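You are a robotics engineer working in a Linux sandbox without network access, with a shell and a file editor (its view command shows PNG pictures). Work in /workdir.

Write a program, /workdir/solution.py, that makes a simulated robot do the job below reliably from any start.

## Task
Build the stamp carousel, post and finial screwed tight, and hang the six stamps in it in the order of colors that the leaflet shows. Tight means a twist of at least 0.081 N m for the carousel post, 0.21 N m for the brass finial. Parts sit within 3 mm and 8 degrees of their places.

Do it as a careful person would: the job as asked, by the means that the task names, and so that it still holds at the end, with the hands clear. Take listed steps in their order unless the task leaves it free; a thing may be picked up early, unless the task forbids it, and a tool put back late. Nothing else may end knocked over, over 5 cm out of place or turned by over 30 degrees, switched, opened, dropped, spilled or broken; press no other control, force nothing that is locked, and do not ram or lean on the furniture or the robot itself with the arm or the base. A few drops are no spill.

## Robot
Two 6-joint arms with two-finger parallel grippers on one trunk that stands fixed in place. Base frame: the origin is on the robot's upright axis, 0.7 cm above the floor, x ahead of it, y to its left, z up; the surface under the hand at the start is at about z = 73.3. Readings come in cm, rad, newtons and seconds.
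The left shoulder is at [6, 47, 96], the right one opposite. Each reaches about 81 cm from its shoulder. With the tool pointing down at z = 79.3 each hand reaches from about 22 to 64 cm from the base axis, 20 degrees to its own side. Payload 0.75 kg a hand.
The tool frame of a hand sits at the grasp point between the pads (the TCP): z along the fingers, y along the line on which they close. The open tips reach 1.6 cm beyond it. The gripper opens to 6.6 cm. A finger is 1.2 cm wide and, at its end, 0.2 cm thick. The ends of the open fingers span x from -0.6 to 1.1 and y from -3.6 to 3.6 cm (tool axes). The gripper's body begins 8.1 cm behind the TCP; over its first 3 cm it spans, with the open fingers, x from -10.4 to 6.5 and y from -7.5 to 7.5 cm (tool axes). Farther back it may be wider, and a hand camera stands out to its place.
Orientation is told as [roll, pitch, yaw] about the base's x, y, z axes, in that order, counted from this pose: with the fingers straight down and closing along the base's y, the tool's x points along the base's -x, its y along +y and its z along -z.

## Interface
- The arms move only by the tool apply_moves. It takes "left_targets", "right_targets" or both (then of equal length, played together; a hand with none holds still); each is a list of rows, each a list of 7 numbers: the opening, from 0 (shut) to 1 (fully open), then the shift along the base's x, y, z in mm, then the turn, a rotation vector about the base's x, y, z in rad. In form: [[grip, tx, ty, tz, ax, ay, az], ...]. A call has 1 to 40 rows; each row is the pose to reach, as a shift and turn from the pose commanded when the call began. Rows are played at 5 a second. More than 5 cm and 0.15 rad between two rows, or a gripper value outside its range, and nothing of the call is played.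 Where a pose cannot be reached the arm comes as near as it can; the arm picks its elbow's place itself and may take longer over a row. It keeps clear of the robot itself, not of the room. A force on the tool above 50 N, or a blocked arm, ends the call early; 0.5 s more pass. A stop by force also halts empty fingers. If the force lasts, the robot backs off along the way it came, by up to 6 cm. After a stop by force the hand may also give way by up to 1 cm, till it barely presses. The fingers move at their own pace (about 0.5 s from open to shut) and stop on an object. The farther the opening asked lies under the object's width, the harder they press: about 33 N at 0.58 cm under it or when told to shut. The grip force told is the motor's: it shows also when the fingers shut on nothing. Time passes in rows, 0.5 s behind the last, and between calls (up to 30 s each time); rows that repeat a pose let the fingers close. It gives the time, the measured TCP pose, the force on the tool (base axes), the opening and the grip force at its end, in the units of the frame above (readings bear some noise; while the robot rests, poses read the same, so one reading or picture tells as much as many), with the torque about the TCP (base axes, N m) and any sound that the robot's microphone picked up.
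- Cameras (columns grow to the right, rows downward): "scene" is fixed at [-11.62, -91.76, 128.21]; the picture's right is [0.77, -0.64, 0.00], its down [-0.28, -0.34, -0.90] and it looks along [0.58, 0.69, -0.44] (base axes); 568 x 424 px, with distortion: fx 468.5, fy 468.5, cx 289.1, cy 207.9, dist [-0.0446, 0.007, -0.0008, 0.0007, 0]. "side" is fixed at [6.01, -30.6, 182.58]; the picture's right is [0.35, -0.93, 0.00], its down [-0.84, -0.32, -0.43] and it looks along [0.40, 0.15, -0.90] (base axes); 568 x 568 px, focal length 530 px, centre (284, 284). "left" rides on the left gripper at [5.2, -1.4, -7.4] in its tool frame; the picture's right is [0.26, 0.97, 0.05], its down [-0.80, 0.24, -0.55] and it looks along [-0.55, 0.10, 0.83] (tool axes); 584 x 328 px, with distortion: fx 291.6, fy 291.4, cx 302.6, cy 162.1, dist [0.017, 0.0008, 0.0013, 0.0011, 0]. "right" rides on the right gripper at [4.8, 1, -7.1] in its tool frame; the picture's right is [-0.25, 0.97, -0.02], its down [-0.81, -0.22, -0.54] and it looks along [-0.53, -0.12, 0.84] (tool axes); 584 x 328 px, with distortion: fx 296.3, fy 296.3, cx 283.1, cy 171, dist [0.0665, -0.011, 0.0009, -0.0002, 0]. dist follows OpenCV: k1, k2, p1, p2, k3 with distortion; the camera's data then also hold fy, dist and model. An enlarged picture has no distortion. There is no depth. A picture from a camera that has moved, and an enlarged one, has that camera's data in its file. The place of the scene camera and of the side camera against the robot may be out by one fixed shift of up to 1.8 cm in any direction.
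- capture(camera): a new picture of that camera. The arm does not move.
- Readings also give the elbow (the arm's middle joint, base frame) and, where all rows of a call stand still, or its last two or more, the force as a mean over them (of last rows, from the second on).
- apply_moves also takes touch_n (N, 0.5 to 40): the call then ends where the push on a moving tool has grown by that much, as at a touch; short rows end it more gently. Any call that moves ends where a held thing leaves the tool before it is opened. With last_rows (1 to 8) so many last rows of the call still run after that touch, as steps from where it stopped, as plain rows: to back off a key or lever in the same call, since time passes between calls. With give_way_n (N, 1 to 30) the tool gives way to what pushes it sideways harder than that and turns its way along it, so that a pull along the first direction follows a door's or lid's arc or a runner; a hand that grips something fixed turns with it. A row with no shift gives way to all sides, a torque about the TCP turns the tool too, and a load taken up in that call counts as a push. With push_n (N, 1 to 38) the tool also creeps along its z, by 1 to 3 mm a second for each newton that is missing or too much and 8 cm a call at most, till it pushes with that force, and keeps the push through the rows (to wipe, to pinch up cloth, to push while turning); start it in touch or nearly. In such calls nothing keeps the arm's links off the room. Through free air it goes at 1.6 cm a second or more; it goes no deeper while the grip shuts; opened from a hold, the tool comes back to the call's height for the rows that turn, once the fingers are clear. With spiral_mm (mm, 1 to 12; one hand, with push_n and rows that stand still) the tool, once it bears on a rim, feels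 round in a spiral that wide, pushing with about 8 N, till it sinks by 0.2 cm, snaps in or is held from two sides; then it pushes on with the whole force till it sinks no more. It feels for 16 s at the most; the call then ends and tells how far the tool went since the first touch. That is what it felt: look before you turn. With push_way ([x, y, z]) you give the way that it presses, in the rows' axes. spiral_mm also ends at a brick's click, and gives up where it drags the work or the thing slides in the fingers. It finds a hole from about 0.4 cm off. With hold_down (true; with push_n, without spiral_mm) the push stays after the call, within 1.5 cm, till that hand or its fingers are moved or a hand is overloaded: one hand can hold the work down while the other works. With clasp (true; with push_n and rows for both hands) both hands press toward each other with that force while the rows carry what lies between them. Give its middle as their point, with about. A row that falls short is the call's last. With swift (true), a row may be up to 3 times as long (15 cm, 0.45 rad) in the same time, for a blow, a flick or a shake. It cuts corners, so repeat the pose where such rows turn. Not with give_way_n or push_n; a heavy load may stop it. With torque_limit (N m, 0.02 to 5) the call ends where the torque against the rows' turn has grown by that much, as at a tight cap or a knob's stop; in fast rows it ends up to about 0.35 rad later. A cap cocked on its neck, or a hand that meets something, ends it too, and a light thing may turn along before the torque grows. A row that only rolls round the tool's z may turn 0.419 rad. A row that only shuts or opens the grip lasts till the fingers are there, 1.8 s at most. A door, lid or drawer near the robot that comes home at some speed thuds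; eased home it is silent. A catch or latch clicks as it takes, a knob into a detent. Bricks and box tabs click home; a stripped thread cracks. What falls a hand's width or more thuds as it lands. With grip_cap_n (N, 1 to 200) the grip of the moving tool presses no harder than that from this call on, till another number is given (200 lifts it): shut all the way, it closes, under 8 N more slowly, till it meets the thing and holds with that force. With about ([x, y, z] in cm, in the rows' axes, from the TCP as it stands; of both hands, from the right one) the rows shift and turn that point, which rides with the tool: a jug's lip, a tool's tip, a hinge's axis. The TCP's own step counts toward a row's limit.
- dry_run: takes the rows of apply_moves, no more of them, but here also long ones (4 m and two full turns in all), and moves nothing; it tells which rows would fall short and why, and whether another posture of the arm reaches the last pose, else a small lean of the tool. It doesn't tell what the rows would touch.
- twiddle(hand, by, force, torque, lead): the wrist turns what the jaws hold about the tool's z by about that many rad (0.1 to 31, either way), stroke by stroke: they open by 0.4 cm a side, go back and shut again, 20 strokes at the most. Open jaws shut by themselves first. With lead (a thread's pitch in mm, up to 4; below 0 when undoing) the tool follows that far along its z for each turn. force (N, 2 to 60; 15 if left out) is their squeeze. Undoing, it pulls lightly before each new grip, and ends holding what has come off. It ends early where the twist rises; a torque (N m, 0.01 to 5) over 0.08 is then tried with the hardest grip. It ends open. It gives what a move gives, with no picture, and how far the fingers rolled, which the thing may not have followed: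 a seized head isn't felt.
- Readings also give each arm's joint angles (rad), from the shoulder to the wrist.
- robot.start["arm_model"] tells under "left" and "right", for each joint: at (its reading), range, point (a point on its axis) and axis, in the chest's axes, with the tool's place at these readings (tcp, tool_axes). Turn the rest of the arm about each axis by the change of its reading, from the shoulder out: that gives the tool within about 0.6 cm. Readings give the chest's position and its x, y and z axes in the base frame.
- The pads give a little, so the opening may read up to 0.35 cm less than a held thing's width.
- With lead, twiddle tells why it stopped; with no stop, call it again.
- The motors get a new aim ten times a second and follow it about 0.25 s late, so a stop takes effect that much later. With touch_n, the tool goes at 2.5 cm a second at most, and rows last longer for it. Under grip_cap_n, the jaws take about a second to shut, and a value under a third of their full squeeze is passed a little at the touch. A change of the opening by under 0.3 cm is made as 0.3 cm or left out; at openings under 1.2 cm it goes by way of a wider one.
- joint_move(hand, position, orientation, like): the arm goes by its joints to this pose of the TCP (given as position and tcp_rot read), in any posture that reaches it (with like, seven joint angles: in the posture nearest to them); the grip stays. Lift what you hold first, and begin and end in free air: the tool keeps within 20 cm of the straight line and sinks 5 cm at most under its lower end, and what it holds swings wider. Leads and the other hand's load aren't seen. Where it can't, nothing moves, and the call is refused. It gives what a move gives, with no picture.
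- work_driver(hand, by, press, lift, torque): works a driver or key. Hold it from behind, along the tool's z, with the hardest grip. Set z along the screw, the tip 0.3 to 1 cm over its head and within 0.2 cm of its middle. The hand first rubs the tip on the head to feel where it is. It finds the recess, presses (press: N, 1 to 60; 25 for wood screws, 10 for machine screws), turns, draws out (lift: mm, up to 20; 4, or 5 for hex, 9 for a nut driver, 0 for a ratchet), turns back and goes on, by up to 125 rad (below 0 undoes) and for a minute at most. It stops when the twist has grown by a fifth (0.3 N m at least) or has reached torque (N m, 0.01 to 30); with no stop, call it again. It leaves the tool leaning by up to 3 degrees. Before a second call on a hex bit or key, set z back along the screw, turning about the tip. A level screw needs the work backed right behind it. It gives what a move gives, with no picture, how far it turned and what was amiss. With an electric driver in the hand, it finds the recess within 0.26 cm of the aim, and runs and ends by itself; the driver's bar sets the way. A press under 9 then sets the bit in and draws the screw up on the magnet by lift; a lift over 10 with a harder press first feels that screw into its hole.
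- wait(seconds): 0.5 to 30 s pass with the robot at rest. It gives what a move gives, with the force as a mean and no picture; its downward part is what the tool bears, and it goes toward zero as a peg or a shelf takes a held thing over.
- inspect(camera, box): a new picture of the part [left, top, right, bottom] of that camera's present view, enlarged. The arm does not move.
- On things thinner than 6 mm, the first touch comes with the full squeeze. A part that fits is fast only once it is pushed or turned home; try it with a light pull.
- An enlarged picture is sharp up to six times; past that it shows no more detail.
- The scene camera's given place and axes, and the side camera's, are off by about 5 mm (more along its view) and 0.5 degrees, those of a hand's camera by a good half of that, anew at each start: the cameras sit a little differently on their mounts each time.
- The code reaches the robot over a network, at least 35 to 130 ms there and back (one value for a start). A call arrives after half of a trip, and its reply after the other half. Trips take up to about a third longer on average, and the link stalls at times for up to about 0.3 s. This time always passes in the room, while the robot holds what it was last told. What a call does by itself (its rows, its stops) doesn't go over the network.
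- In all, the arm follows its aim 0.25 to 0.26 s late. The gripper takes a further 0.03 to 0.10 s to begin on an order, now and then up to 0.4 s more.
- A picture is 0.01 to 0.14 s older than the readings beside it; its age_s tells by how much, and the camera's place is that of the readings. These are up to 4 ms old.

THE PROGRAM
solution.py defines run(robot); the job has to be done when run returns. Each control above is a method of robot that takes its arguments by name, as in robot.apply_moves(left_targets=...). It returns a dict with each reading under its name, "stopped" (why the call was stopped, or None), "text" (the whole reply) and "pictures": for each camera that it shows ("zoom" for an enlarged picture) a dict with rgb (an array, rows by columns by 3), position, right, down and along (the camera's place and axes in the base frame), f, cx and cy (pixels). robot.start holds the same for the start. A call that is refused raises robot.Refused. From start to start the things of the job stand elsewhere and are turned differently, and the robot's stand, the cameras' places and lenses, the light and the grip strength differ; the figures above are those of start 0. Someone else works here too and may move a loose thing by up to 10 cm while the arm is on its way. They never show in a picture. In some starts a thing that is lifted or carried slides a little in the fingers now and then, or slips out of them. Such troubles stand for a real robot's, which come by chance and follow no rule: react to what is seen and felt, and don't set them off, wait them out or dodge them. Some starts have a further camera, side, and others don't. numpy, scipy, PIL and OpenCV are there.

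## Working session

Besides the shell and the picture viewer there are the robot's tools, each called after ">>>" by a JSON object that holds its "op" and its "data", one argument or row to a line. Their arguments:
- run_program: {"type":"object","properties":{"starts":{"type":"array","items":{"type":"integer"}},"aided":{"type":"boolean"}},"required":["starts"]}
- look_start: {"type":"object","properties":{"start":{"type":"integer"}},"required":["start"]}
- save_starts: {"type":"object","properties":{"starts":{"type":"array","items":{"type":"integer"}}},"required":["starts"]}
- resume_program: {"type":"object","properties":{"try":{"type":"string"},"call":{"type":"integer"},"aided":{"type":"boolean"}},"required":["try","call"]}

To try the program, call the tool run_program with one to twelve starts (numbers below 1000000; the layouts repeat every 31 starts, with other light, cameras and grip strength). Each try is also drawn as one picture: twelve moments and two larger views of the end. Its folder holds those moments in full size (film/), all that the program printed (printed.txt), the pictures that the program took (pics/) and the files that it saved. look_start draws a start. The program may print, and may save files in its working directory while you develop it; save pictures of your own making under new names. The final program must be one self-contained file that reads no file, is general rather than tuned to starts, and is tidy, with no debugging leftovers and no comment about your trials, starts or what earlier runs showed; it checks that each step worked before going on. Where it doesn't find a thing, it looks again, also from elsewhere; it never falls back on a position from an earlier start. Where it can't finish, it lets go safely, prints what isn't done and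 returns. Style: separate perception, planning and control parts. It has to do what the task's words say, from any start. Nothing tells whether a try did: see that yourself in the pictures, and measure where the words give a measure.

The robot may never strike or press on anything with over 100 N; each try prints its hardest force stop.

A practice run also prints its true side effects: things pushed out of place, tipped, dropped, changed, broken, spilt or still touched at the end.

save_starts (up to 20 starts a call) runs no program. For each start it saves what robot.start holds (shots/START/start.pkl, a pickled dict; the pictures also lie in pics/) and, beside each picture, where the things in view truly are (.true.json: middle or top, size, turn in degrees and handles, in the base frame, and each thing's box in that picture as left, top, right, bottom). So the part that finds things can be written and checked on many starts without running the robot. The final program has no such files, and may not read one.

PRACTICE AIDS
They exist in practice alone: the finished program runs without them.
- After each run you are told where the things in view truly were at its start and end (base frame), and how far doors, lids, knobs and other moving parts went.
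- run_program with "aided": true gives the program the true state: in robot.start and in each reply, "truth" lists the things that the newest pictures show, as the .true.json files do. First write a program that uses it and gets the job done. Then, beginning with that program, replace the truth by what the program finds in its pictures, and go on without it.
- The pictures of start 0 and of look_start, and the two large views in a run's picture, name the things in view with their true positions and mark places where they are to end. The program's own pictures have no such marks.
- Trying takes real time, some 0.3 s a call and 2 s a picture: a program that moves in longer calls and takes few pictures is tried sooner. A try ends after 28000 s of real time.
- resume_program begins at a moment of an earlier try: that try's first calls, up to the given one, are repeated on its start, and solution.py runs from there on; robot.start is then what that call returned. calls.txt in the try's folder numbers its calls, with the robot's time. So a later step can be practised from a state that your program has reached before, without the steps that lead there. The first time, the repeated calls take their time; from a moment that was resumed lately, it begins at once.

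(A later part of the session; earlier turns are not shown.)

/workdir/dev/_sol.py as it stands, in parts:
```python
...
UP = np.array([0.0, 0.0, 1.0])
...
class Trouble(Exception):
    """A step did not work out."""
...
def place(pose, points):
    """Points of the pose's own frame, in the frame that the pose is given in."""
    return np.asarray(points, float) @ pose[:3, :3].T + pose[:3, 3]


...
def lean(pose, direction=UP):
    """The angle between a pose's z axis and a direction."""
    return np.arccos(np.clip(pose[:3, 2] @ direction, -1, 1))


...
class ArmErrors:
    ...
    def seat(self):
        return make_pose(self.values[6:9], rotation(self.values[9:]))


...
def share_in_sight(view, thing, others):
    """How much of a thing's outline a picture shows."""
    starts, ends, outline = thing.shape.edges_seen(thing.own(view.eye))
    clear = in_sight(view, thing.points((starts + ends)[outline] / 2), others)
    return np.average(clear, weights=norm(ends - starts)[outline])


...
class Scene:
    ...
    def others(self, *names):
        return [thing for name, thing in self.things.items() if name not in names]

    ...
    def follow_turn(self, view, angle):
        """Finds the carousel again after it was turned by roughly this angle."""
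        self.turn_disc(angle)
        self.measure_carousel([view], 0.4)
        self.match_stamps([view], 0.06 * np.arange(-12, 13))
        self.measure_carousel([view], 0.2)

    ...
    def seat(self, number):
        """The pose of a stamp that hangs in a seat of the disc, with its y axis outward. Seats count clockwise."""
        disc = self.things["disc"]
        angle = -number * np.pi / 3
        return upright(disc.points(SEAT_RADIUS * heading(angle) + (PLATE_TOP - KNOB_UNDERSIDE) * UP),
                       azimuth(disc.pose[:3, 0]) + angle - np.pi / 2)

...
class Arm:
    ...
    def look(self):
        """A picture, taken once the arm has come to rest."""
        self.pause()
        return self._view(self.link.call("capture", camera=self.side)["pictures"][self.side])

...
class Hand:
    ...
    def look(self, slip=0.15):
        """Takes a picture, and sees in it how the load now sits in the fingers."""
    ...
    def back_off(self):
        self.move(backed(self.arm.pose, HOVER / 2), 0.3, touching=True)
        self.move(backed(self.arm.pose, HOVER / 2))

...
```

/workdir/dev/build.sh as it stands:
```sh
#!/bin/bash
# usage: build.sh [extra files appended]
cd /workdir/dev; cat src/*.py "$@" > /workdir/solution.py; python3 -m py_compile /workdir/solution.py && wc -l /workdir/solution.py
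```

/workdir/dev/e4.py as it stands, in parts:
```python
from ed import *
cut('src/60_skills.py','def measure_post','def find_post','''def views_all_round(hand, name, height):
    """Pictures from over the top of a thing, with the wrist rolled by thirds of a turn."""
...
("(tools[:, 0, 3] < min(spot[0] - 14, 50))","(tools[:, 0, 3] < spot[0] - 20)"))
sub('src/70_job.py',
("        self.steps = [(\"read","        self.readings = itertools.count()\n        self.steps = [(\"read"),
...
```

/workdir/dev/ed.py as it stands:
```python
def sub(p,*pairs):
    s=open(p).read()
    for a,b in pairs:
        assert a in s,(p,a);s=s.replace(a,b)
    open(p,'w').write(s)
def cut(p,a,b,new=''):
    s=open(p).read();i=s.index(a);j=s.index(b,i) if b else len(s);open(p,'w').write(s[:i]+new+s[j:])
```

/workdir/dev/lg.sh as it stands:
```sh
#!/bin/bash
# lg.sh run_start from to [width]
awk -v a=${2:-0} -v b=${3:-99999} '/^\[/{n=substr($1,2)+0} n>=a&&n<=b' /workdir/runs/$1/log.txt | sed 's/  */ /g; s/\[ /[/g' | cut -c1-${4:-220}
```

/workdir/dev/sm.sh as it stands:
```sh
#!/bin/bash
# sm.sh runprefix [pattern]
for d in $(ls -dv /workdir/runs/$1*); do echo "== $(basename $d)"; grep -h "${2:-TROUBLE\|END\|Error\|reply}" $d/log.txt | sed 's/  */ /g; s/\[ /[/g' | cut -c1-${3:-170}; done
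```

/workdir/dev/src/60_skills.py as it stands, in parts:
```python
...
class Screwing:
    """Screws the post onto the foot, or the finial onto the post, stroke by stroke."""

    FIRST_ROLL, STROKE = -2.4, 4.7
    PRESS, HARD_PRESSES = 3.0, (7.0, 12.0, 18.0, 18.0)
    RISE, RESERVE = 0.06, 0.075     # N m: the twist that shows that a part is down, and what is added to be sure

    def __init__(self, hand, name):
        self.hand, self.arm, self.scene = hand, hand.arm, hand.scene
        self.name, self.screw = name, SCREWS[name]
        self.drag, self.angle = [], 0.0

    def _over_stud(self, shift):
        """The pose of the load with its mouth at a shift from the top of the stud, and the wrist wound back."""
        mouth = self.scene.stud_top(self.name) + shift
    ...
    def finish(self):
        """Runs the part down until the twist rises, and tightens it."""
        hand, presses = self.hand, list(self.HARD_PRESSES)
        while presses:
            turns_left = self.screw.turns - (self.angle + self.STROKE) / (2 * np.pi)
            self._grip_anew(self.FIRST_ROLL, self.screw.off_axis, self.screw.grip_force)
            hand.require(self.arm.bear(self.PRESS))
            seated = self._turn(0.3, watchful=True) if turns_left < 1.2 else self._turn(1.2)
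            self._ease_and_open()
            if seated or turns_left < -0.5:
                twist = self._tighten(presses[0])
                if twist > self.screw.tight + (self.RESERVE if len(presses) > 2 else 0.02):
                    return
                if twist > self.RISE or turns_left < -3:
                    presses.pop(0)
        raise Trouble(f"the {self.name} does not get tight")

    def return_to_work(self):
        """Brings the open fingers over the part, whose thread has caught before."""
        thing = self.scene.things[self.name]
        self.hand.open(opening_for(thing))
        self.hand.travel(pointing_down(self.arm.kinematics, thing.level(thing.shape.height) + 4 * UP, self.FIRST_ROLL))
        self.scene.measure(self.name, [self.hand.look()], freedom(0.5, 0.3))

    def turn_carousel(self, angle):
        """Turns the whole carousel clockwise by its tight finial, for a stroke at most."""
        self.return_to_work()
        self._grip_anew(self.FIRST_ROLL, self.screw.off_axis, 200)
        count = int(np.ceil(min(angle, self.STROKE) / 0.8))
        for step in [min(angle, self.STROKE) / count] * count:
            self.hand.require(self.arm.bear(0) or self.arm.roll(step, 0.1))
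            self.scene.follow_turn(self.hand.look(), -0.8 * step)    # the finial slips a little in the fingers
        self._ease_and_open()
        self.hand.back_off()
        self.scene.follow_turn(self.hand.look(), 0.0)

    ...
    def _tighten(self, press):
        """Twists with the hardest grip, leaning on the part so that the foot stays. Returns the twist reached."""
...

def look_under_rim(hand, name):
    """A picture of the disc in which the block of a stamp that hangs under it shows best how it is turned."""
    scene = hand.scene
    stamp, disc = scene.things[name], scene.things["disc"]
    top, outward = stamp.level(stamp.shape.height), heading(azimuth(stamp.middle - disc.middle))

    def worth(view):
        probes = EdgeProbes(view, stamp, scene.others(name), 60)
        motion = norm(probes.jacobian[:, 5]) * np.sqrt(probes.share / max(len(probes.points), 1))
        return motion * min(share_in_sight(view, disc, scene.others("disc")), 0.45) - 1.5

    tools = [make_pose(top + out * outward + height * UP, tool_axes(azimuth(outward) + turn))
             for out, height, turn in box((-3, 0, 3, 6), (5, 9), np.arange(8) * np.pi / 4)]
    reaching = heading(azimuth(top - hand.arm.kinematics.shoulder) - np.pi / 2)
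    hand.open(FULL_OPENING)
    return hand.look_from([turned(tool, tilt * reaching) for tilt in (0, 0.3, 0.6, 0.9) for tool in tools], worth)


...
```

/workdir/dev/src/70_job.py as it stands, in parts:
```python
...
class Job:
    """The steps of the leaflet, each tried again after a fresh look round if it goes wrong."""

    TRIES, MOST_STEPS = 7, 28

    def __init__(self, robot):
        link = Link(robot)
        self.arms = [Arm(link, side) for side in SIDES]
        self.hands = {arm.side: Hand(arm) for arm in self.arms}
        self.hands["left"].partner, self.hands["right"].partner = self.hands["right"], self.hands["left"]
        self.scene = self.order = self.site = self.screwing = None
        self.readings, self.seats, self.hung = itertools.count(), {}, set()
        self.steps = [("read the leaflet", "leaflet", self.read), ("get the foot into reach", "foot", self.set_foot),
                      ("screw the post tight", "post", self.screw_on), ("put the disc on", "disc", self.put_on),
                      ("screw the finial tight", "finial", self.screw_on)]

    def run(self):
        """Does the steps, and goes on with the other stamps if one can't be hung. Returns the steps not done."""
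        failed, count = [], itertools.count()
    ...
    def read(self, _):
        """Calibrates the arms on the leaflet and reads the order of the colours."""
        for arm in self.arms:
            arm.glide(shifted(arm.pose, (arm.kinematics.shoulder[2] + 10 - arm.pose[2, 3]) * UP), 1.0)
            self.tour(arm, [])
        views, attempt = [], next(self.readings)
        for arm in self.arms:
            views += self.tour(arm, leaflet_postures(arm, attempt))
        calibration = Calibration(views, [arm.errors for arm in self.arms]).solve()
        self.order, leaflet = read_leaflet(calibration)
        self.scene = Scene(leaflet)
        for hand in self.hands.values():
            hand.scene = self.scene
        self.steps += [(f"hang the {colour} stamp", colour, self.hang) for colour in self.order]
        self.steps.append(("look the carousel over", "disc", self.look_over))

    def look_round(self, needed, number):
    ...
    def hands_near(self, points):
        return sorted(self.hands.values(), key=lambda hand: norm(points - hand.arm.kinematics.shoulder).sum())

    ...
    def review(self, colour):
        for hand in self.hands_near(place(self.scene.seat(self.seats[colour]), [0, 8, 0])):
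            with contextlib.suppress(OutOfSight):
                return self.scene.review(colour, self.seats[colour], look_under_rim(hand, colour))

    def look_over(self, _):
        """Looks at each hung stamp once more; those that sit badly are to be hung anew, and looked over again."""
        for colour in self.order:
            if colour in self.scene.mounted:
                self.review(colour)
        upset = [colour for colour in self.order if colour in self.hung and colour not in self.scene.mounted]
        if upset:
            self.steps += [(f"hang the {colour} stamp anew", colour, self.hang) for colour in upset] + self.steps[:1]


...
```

```bash
cd /workdir/dev && export OMP_NUM_THREADS=1 && python3 - <<'E'
from ed import *
sub('src/60_skills.py',('def look_under_rim(hand, name):','def look_under_rim(hand, name, tilts):'),
('for tilt in (0, 0.3, 0.6, 0.9) for','for tilt in tilts for'),
('''        return motion * min(share_in_sight(view, disc, scene.others("disc")), 0.45) - 1.5
''','''        return motion * min(share_in_sight(view, disc, scene.others("disc")), 0.45) - 1.5 - 0.5 * lean(view.tool, -UP)
'''),
('''    def turn_carousel(self, angle):''','''    def retighten(self):
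        """Twists the finial once more, and through it the post, since work on the disc may have eased them."""
        self.return_to_work()
        for press in self.HARD_PRESSES[1:]:
            twist = self._tighten(press)
            self.hand.back_off()
            self.scene.follow_turn(self.hand.look(), 0.0)
            if twist > self.screw.tight + self.LEAST_RESERVE:
                return
        raise Trouble("the carousel does not get tight")

    def turn_carousel(self, angle):'''),
('''    RISE, RESERVE = 0.06, 0.075     # N m: the twist that shows that a part is down, and what is added to be sure
''','''    RISE = 0.06                             # N m: the twist that shows that a part is down
    RESERVE, LEAST_RESERVE = 0.075, 0.02    # N m: what is added to the twist asked for, to be sure
'''),
('if len(presses) > 2 else 0.02)','if len(presses) > 2 else self.LEAST_RESERVE)'))
sub('src/70_job.py',('''                      ("screw the finial tight", "finial", self.screw_on)]
''','''                      ("screw the finial tight", "finial", self.screw_on)]
        self.last_steps = [("try post and finial for tightness", "disc", lambda _: self.screwing.retighten()),
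                           ("look the stamps over", "disc", self.look_over)]
'''.replace('lambda _: self.screwing.retighten()','self.retighten')),
('''for colour in self.order]
        self.steps.append(("look the carousel over", "disc", self.look_over))
''','''for colour in self.order] + self.last_steps
'''),
('''        for hand in self.hands_near(place(self.scene.seat(self.seats[colour]), [0, 8, 0])):
            with contextlib.suppress(OutOfSight):
                return self.scene.review(colour, self.seats[colour], look_under_rim(hand, colour))
''','''        hands = self.hands_near(place(self.scene.seat(self.seats[colour]), [0, 8, 0]))
        for tilts, hand in itertools.product(((0.0, 0.3), (0.6, 0.9)), hands):
            with contextlib.suppress(OutOfSight):
                return self.scene.review(colour, self.seats[colour], look_under_rim(hand, colour, tilts))

    def retighten(self, _):
        self.screwing.retighten()
'''),
('for colour in upset] + self.steps[:1]','for colour in upset] + self.last_steps'),
('TRIES, MOST_STEPS = 7, 28','TRIES, MOST_STEPS = 7, 32'))
E
./build.sh h_log.py h2.py
```

```text
2712 /workdir/solution.py
```

>>> {"op": "run_program", "data": {
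  "starts": [116,75,76,78,79,81],
  "aided": true
}}

```text
start 116: the program ran to its end; ended at 1508 s after 1025 calls; force stops 0; side effects: none; picture: runs/052_start116/film.png
truly, at the start (base frame, cm): carousel foot middle [52.6, -2.7, 75.1], turned -118.0 degrees; stamp holder disc middle [67.0, -38.0, 74.9], turned -25.0 degrees; red office stamp middle [40.7, 21.7, 76.9], turned -107.0 degrees; yellow office stamp middle [55.5, 42.0, 77.5], turned 161.0 degrees; green office stamp middle [53.4, 15.7, 76.9], turned -102.0 degrees; blue office stamp middle [46.2, 41.5, 77.5], turned -124.0 degrees; white office stamp middle [54.0, 24.1, 77.5], turned -52.0 degrees; black office stamp middle [62.7, 40.8, 77.5], turned -70.0 degrees; carousel post middle [50.0, -25.1, 80.5], turned -73.0 degrees; brass finial middle [69.6, -22.1, 75.1], turned 19.0 degrees; stamp board middle [56.6, 30.9, 73.8], turned -85.0 degrees; carousel board middle [58.6, -31.3, 74.3], turned -89.0 degrees
truly, at the end (base frame, cm): carousel foot middle [45.8, -10.6, 75.1], turned -123.0 degrees; stamp holder disc middle [45.7, -10.7, 87.2], turned -10.0 degrees; red office stamp middle [42.4, -14.6, 85.8], turned -42.0 degrees; yellow office stamp middle [47.5, -15.5, 85.8], turned -160.0 degrees; green office stamp middle [50.9, -11.5, 85.8], turned -101.0 degrees; blue office stamp middle [49.1, -6.7, 85.8], turned -41.0 degrees; white office stamp middle [44.0, -5.8, 85.8], turned -160.0 degrees; black office stamp middle [40.7, -9.8, 85.8], turned -103.0 degrees; carousel post middle [45.8, -10.6, 82.3], turned 83.0 degrees; brass finial middle [45.8, -10.6, 89.0], turned 130.0 degrees; stamp board middle [56.6, 31.0, 73.8], turned -85.0 degrees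; carousel board middle [58.6, -31.3, 74.3], turned -89.0 degrees
left: [] worst mm/yaw/tilt [1.4 3.  0. ] order [1 1 1 1 1]

start 75: the program ran to its end; ended at 1252 s after 861 calls; force stops 0; side effects: none; picture: runs/052_start75/film.png
truly, at the start (base frame, cm): carousel foot middle [51.8, -6.4, 76.4], turned 20.0 degrees; stamp holder disc middle [55.0, -34.2, 76.2], turned -84.0 degrees; red office stamp middle [34.1, 27.7, 78.1], turned -74.0 degrees; yellow office stamp middle [58.8, 16.3, 78.7], turned 84.0 degrees; green office stamp middle [33.2, 18.7, 78.1], turned -82.0 degrees; blue office stamp middle [53.9, 28.6, 78.7], turned -121.0 degrees; white office stamp middle [34.8, 5.2, 78.1], turned -57.0 degrees; black office stamp middle [61.4, 32.1, 78.1], turned -9.0 degrees; carousel post middle [35.2, -34.9, 81.5], turned -180.0 degrees; brass finial middle [39.1, -49.4, 76.4], turned 122.0 degrees; stamp board middle [51.3, 17.0, 75.2], turned -94.0 degrees; carousel board middle [45.8, -40.5, 75.6], turned -76.0 degrees
truly, at the end (base frame, cm): carousel foot middle [37.2, -9.9, 76.4], turned -14.0 degrees; stamp holder disc middle [37.2, -10.0, 87.9], turned -73.0 degrees; red office stamp middle [33.9, -13.5, 86.5], turned 136.0 degrees; yellow office stamp middle [38.7, -14.7, 86.5], turned 16.0 degrees; green office stamp middle [42.1, -11.0, 86.5], turned -104.0 degrees; blue office stamp middle [40.6, -6.3, 86.5], turned 137.0 degrees; white office stamp middle [35.8, -5.2, 86.5], turned 18.0 degrees; black office stamp middle [32.4, -8.9, 86.5], turned -103.0 degrees; carousel post middle [37.2, -9.9, 83.3], turned 32.0 degrees; brass finial middle [37.2, -9.9, 89.6], turned -130.0 degrees; carousel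 board middle [45.8, -40.5, 75.6], turned -76.0 degrees
left: [] worst mm/yaw/tilt [1.5 1.  0. ] order [1 1 1 1 1]

start 76: the program ran to its end; ended at 1311 s after 869 calls; force stops 0; side effects: none; picture: runs/052_start76/film.png
truly, at the start (base frame, cm): carousel foot middle [43.9, -3.1, 75.5], turned 140.0 degrees; stamp holder disc middle [50.5, -51.8, 75.3], turned -122.0 degrees; red office stamp middle [53.9, 10.3, 77.4], turned 173.0 degrees; yellow office stamp middle [31.2, 36.1, 77.4], turned 75.0 degrees; green office stamp middle [52.2, 38.7, 78.0], turned 14.0 degrees; blue office stamp middle [31.5, 24.8, 77.4], turned -82.0 degrees; white office stamp middle [59.3, 30.8, 78.0], turned -116.0 degrees; black office stamp middle [44.8, 12.0, 77.4], turned 3.0 degrees; carousel post middle [36.2, -30.6, 81.2], turned -138.0 degrees; brass finial middle [39.0, -25.6, 74.9], turned 170.0 degrees; stamp board middle [48.8, 30.0, 74.1], turned -101.0 degrees; carousel board middle [44.6, -39.8, 74.6], turned -83.0 degrees; carousel leaflet middle [75.7, -4.4, 87.1], turned -88.0 degrees
truly, at the end (base frame, cm): carousel foot middle [37.9, -6.7, 75.5], turned 135.0 degrees; stamp holder disc middle [37.9, -6.7, 88.3], turned -64.0 degrees; red office stamp middle [34.8, -11.3, 86.8], turned 147.0 degrees; yellow office stamp middle [40.3, -11.6, 86.8], turned 26.0 degrees; green office stamp middle [43.4, -7.2, 86.8], turned -96.0 degrees; blue office stamp middle [41.0, -2.2, 86.8], turned -34.0 degrees; white office stamp middle [35.5, -1.8, 86.8], turned -153.0 degrees; black office stamp middle [32.3, -6.3, 86.8], turned -93.0 degrees; carousel post middle [37.9, -6.7, 83.2], turned -157.0 degrees; brass finial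 middle [37.9, -6.7, 90.2], turned -153.0 degrees; carousel board middle [44.5, -39.4, 74.6], turned -83.0 degrees; stamp board middle [48.8, 30.0, 74.1], turned -101.0 degrees
left: [] worst mm/yaw/tilt [1.4 2.  0. ] order [1 1 1 1 1]

start 78: the program ran to its end; ended at 1495 s after 980 calls; force stops 0; side effects: none; picture: runs/052_start78/film.png
truly, at the start (base frame, cm): carousel foot middle [45.4, -11.0, 75.3], turned -33.0 degrees; stamp holder disc middle [49.0, -49.9, 75.1], turned 123.0 degrees; white office stamp middle [41.0, 33.6, 77.6], turned -18.0 degrees; yellow office stamp middle [44.9, 36.1, 77.6], turned -38.0 degrees; green office stamp middle [30.8, 30.4, 77.6], turned -7.0 degrees; blue office stamp middle [57.6, 15.0, 77.0], turned -140.0 degrees; red office stamp middle [41.1, 15.8, 77.6], turned -77.0 degrees; black office stamp middle [57.9, 26.3, 77.0], turned 114.0 degrees; carousel post middle [44.3, -32.7, 80.6], turned -82.0 degrees; brass finial middle [28.2, -44.7, 74.7], turned -61.0 degrees; stamp board middle [40.2, 26.7, 74.0], turned -86.0 degrees; carousel leaflet middle [72.6, -8.9, 87.0], turned -90.0 degrees; carousel board middle [48.8, -43.2, 74.5], turned -104.0 degrees
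truly, at the end (base frame, cm): carousel foot middle [34.0, -7.1, 75.3], turned -43.0 degrees; stamp holder disc middle [34.0, -7.1, 87.1], turned 174.0 degrees; white office stamp middle [31.0, -11.2, 85.7], turned 145.0 degrees; yellow office stamp middle [36.0, -11.7, 85.7], turned -157.0 degrees; green office stamp middle [39.0, -7.6, 85.7], turned -97.0 degrees; blue office stamp middle [37.0, -3.0, 85.7], turned 144.0 degrees; red office stamp middle [31.9, -2.5, 85.7], turned -157.0 degrees; black office stamp middle [28.9, -6.6, 85.7], turned 82.0 degrees; carousel post middle [34.0, -7.1, 82.4], turned -157.0 degrees; brass finial middle [34.0, -7.1, 88.9], turned 64.0 degrees; carousel board middle [48.8, -43.2, 74.5], turned -104.0 degrees; stamp board middle [40.2, 26.7, 74.0], turned -86.0 degrees
Trouble the yellow stamp is not where it was seen
Trouble the yellow stamp is not where it was seen
left: [] worst mm/yaw/tilt [0.7 2.  0. ] order [1 1 1 1 1]

start 79: the program ran to its end; ended at 1271 s after 830 calls; force stops 0; side effects: none; picture: runs/052_start79/film.png
truly, at the start (base frame, cm): carousel foot middle [53.1, -2.6, 76.2], turned -114.0 degrees; stamp holder disc middle [55.1, -37.7, 76.1], turned 120.0 degrees; red office stamp middle [53.5, 24.6, 78.6], turned 112.0 degrees; yellow office stamp middle [55.0, 18.3, 78.6], turned 117.0 degrees; green office stamp middle [32.7, 38.6, 78.0], turned -155.0 degrees; blue office stamp middle [30.3, 29.5, 78.0], turned -169.0 degrees; white office stamp middle [32.1, 16.6, 78.0], turned -175.0 degrees; black office stamp middle [44.7, 29.3, 78.6], turned -99.0 degrees; carousel post middle [36.6, -27.5, 81.5], turned -119.0 degrees; brass finial middle [45.9, -36.1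, 76.3], turned -118.0 degrees; stamp board middle [45.7, 25.4, 75.0], turned -87.0 degrees
truly, at the end (base frame, cm): carousel foot middle [37.0, -6.6, 76.2], turned -106.0 degrees; stamp holder disc middle [37.0, -6.6, 88.0], turned 141.0 degrees; red office stamp middle [36.2, -11.6, 86.6], turned -8.0 degrees; yellow office stamp middle [40.9, -9.8, 86.6], turned 50.0 degrees; green office stamp middle [41.7, -4.8, 86.6], turned -65.0 degrees; blue office stamp middle [37.8, -1.7, 86.6], turned -9.0 degrees; white office stamp middle [33.1, -3.4, 86.6], turned -128.0 degrees; black office stamp middle [32.3, -8.4, 86.6], turned -69.0 degrees; carousel post middle [37.0, -6.6, 83.3], turned 74.0 degrees; brass finial middle [37.0, -6.6, 89.7], turned 32.0 degrees; carousel board middle [44.9, -37.1, 75.5], turned -85.0 degrees; stamp board middle [45.7, 25.4, 75.0], turned -87.0 degrees
left: [] worst mm/yaw/tilt [0.6 4.  0. ] order [1 1 1 1 1]

start 81: the program ran to its end; ended at 1241 s after 861 calls; force stops 0; side effects: none; picture: runs/052_start81/film.png
truly, at the start (base frame, cm): carousel foot middle [47.9, -7.6, 75.7], turned -50.0 degrees; stamp holder disc middle [57.0, -41.7, 75.5], turned -35.0 degrees; red office stamp middle [36.6, 11.4, 77.6], turned -31.0 degrees; yellow office stamp middle [57.1, 28.0, 77.6], turned -107.0 degrees; green office stamp middle [33.8, 24.7, 78.2], turned 102.0 degrees; blue office stamp middle [51.4, 39.6, 77.6], turned -18.0 degrees; white office stamp middle [38.5, 29.4, 78.2], turned 63.0 degrees; black office stamp middle [28.5, 31.7, 77.6], turned -173.0 degrees; carousel post middle [39.2, -29.0, 81.4], turned -71.0 degrees; brass finial middle [40.5, -47.1, 75.7], turned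 -6.0 degrees; stamp board middle [43.5, 25.4, 74.3], turned -91.0 degrees; carousel board middle [48.9, -34.9, 74.8], turned -84.0 degrees
truly, at the end (base frame, cm): carousel foot middle [36.6, -6.3, 75.7], turned -53.0 degrees; stamp holder disc middle [36.6, -6.3, 88.4], turned -7.0 degrees; red office stamp middle [33.2, -10.7, 86.9], turned -36.0 degrees; yellow office stamp middle [38.6, -11.4, 86.9], turned -158.0 degrees; green office stamp middle [41.9, -7.0, 86.9], turned -98.0 degrees; blue office stamp middle [39.8, -2.0, 86.9], turned -37.0 degrees; white office stamp middle [34.5, -1.3, 86.9], turned 22.0 degrees; black office stamp middle [31.2, -5.6, 86.9], turned 83.0 degrees; carousel post middle [36.6, -6.3, 83.3], turned 103.0 degrees; brass finial middle [36.6, -6.3, 90.3], turned 29.0 degrees; carousel board middle [48.9, -34.9, 74.8], turned -84.0 degrees; stamp board middle [43.4, 25.4, 74.3], turned -91.0 degrees
left: [] worst mm/yaw/tilt [1.5 1.  0. ] order [1 1 1 1 1]
```

```bash
cd /workdir/dev && for s in 116 75 76 78 79 81; do echo == $s; n=$(grep "STEP try post" ../runs/052_start$s/log.txt | head -1 | sed 's/\[\([0-9]*\)\].*/\1/'); m=$(grep "STEP look the" ../runs/052_start$s/log.txt | head -1 | sed 's/\[\([0-9]*\)\].*/\1/'); ./lg.sh 052_start$s $n $m 200 | grep "turn\|fit"; done; ./sm.sh 052 "TROUBLE\|Error\|heard\|SITS False" 130
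```

```text
== 116
[959] fit q0.74 s1.0 finial p[46.18 -11.13 88.26] lean[-0. -0.] yaw-23 s0.997 d [0.2 -0.7 -2.2] vsT [4 -5 3] Tyaw 133 tilt 0
[962] fit q0.82 s1.0 finial p[46.06 -11.17 88.45] lean[-0. -0.] yaw-23 s0.997 d [-1.2 -0.4 1.9] vsT [3 -6 4] Tyaw 133 tilt 0
[994] turn 0.31345686404877016 moved [1.8 1.3 -46.8] 16 20 13 13 11 13 5 5 1 2 3 13 11 26 27 36 32* 34 30* 35 35* [5.3 5.4 -4.6] foo[45.8, -10.6, 75.1]/-123/0 fin[45.8, -10.6, 89.0]/130/0
[998] fit q0.90 s0.2 disc p[46.03 -11.14 86.76] lean[-0. -0.] yaw49 s0.997 d [-0.3 0.3 -0.1] vsT [3 -4 4] Tyaw -10 tilt 0
[998] fit q0.90 s0.2 disc p[46.03 -11.14 86.76] lean[-0. -0.] yaw49 s0.997 d [0. -0. -0.] vsT [3 -4 4] Tyaw -10 tilt 0
== 75
[792] fit q0.70 s1.0 finial p[36.99 -10.23 88.75] lean[-0. 0.] yaw-94 s0.949 d [-1.2 -0.7 -1.6] vsT [-3 -2 1] Tyaw -128 tilt 0
[795] fit q0.83 s1.0 finial p[36.91 -10.22 88.98] lean[-0. 0.] yaw-94 s0.949 d [-0.8 0. 2.2] vsT [-4 -2 3] Tyaw -128 tilt 0
[830] turn 0.3059611051307213 moved [0.4 3.3 -37.5] 32 26* 34 29* 28 27 27 29 21 15 20 26 37 32* 33 29* 38 34* [8.4 10.2 -3. ] foo[37.2, -9.9, 76.4]/-14/0 fin[37.2, -9.9, 89.6]/-130/0
[834] fit q0.90 s0.2 disc p[36.87 -10.19 87.33] lean[-0. 0.] yaw47 s0.949 d [-0.4 0.3 0.6] vsT [-3 -2 2] Tyaw -73 tilt 0
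[834] fit q0.91 s0.2 disc p[36.87 -10.19 87.33] lean[-0. 0.] yaw47 s0.949 d [-0. -0. 0.] vsT [-3 -2 2] Tyaw -73 tilt 0
== 76
[811] fit q0.76 s0.9 finial p[37.95 -6.74 89.18] lean[0. 0.] yaw-117 s1.053 d [-1.3 -2.2 -5. ] vsT [-1 0 0] Tyaw -150 tilt 0
[814] fit q0.63 s1.0 finial p[37.91 -6.78 89.42] lean[0. 0.] yaw-117 s1.053 d [-0.3 -0.4 2.4] vsT [-1 -1 3] Tyaw -150 tilt 0
[840] turn 0.3527142860498295 moved [2.9 -0.4 -51.8] 8 14 15 10 13 10 15 25 33 29* 35 32* 44 39* [7.5 8.2 -2. ] foo[37.9, -6.7, 75.5]/135/0 fin[37.9, -6.7, 90.2]/-153/0
[844] fit q0.91 s0.2 disc p[37.9 -6.83 87.66] lean[0. 0.] yaw116 s1.053 d [-0.1 -0.5 -2.5] vsT [0 -1 2] Tyaw -64 tilt 0
[844] fit q0.92 s0.2 disc p[37.9 -6.83 87.66] lean[0. 0.] yaw116 s1.053 d [0. -0. -0.] vsT [0 -1 2] Tyaw -64 tilt 0
== 78
[930] fit q0.75 s1.0 finial p[33.87 -7.27 87.93] lean[0. -0.] yaw-85 s0.974 d [-0.9 -1. -2.6] vsT [-1 -2 0] Tyaw 66 tilt 0
[933] fit q0.79 s1.0 finial p[33.83 -7.27 88.04] lean[0. -0.] yaw-85 s0.974 d [-0.4 -0. 1.1] vsT [-2 -2 1] Tyaw 66 tilt 0
[951] turn 0.3005049129554606 moved [0. -0.5 -41.5] 15 19 24 28 26 35 30* 38 32* [4.6 7.1 -4.7] foo[34.0, -7.1, 75.3]/-43/0 fin[34.0, -7.1, 88.9]/64/0
[955] fit q0.93 s0.2 disc p[33.82 -7.28 86.45] lean[0. -0.] yaw53 s0.974 d [-0.1 -0.1 -0.8] vsT [-2 -2 1] Tyaw 174 tilt 0
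[955] fit q0.82 s0.2 disc p[33.82 -7.28 86.45] lean[0. -0.] yaw50 s0.974 d [0. -0. 0.] vsT [-2 -2 1] Tyaw 174 tilt 0
== 79
[788] fit q0.80 s1.0 finial p[37.19 -6.3 88.82] lean[-0. 0.] yaw-98 s0.963 d [-0.6 -1.9 -1.8] vsT [2 3 1] Tyaw 34 tilt 0
[791] fit q0.76 s1.0 finial p[37.16 -6.34 88.98] lean[-0. 0.] yaw-98 s0.963 d [-0.2 -0.4 1.6] vsT [2 3 2] Tyaw 34 tilt 0
[801] turn 0.3326339698141488 moved [1.4 2.6 -36. ] 21 45 37* [1.4 2.4 -6. ] foo[37.0, -6.6, 76.2]/-106/0 fin[37.0, -6.6, 89.7]/32/0
[805] fit q0.83 s0.2 disc p[37.13 -6.36 87.41] lean[-0. 0.] yaw82 s0.963 d [-0.4 -0.2 -0.4] vsT [1 2 2] Tyaw 141 tilt 0
[805] fit q0.88 s0.2 disc p[37.13 -6.36 87.41] lean[-0. 0.] yaw82 s0.963 d [0. -0. -0.] vsT [1 2 2] Tyaw 141 tilt 0
== 81
[807] fit q0.81 s1.0 finial p[36.2 -6.97 89.42] lean[-0. -0.] yaw-81 s1.045 d [0.6 -2.8 -0.9] vsT [-4 -7 2] Tyaw 34 tilt 0
[810] fit q0.83 s1.0 finial p[36.21 -6.93 89.56] lean[-0. -0.] yaw-81 s1.045 d [0.1 0.4 1.4] vsT [-4 -6 3] Tyaw 34 tilt 0
[832] turn 0.3076854674634908 moved [4.8 0.8 -41.5] 15 12 11 11 20 29 25* 32 30* 35 33* [-0.2 1.2 -5.5] foo[36.6, -6.3, 75.7]/-53/0 fin[36.6, -6.3, 90.3]/29/0
[836] fit q0.84 s0.2 disc p[36.18 -6.91 87.84] lean[-0. -0.] yaw55 s1.045 d [-0.3 0.3 1.4] vsT [-4 -6 3] Tyaw -7 tilt 0
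[836] fit q0.85 s0.2 disc p[36.18 -6.91 87.84] lean[-0. -0.] yaw55 s1.045 d [-0. -0. 0.] vsT [-4 -6 3] Tyaw -7 tilt 0
== 052_start75
== 052_start76
[705] SITS False [1.9 1.3 -0. ] [0. 0. -2.] TRUE tan 0.1 rad 1.3 dz -1.5 yaw -2 tilt 0
== 052_start78
[570] TROUBLE the yellow stamp is not where it was seen
[647] TROUBLE the yellow stamp is not where it was seen
== 052_start79
== 052_start81
== 052_start116
```

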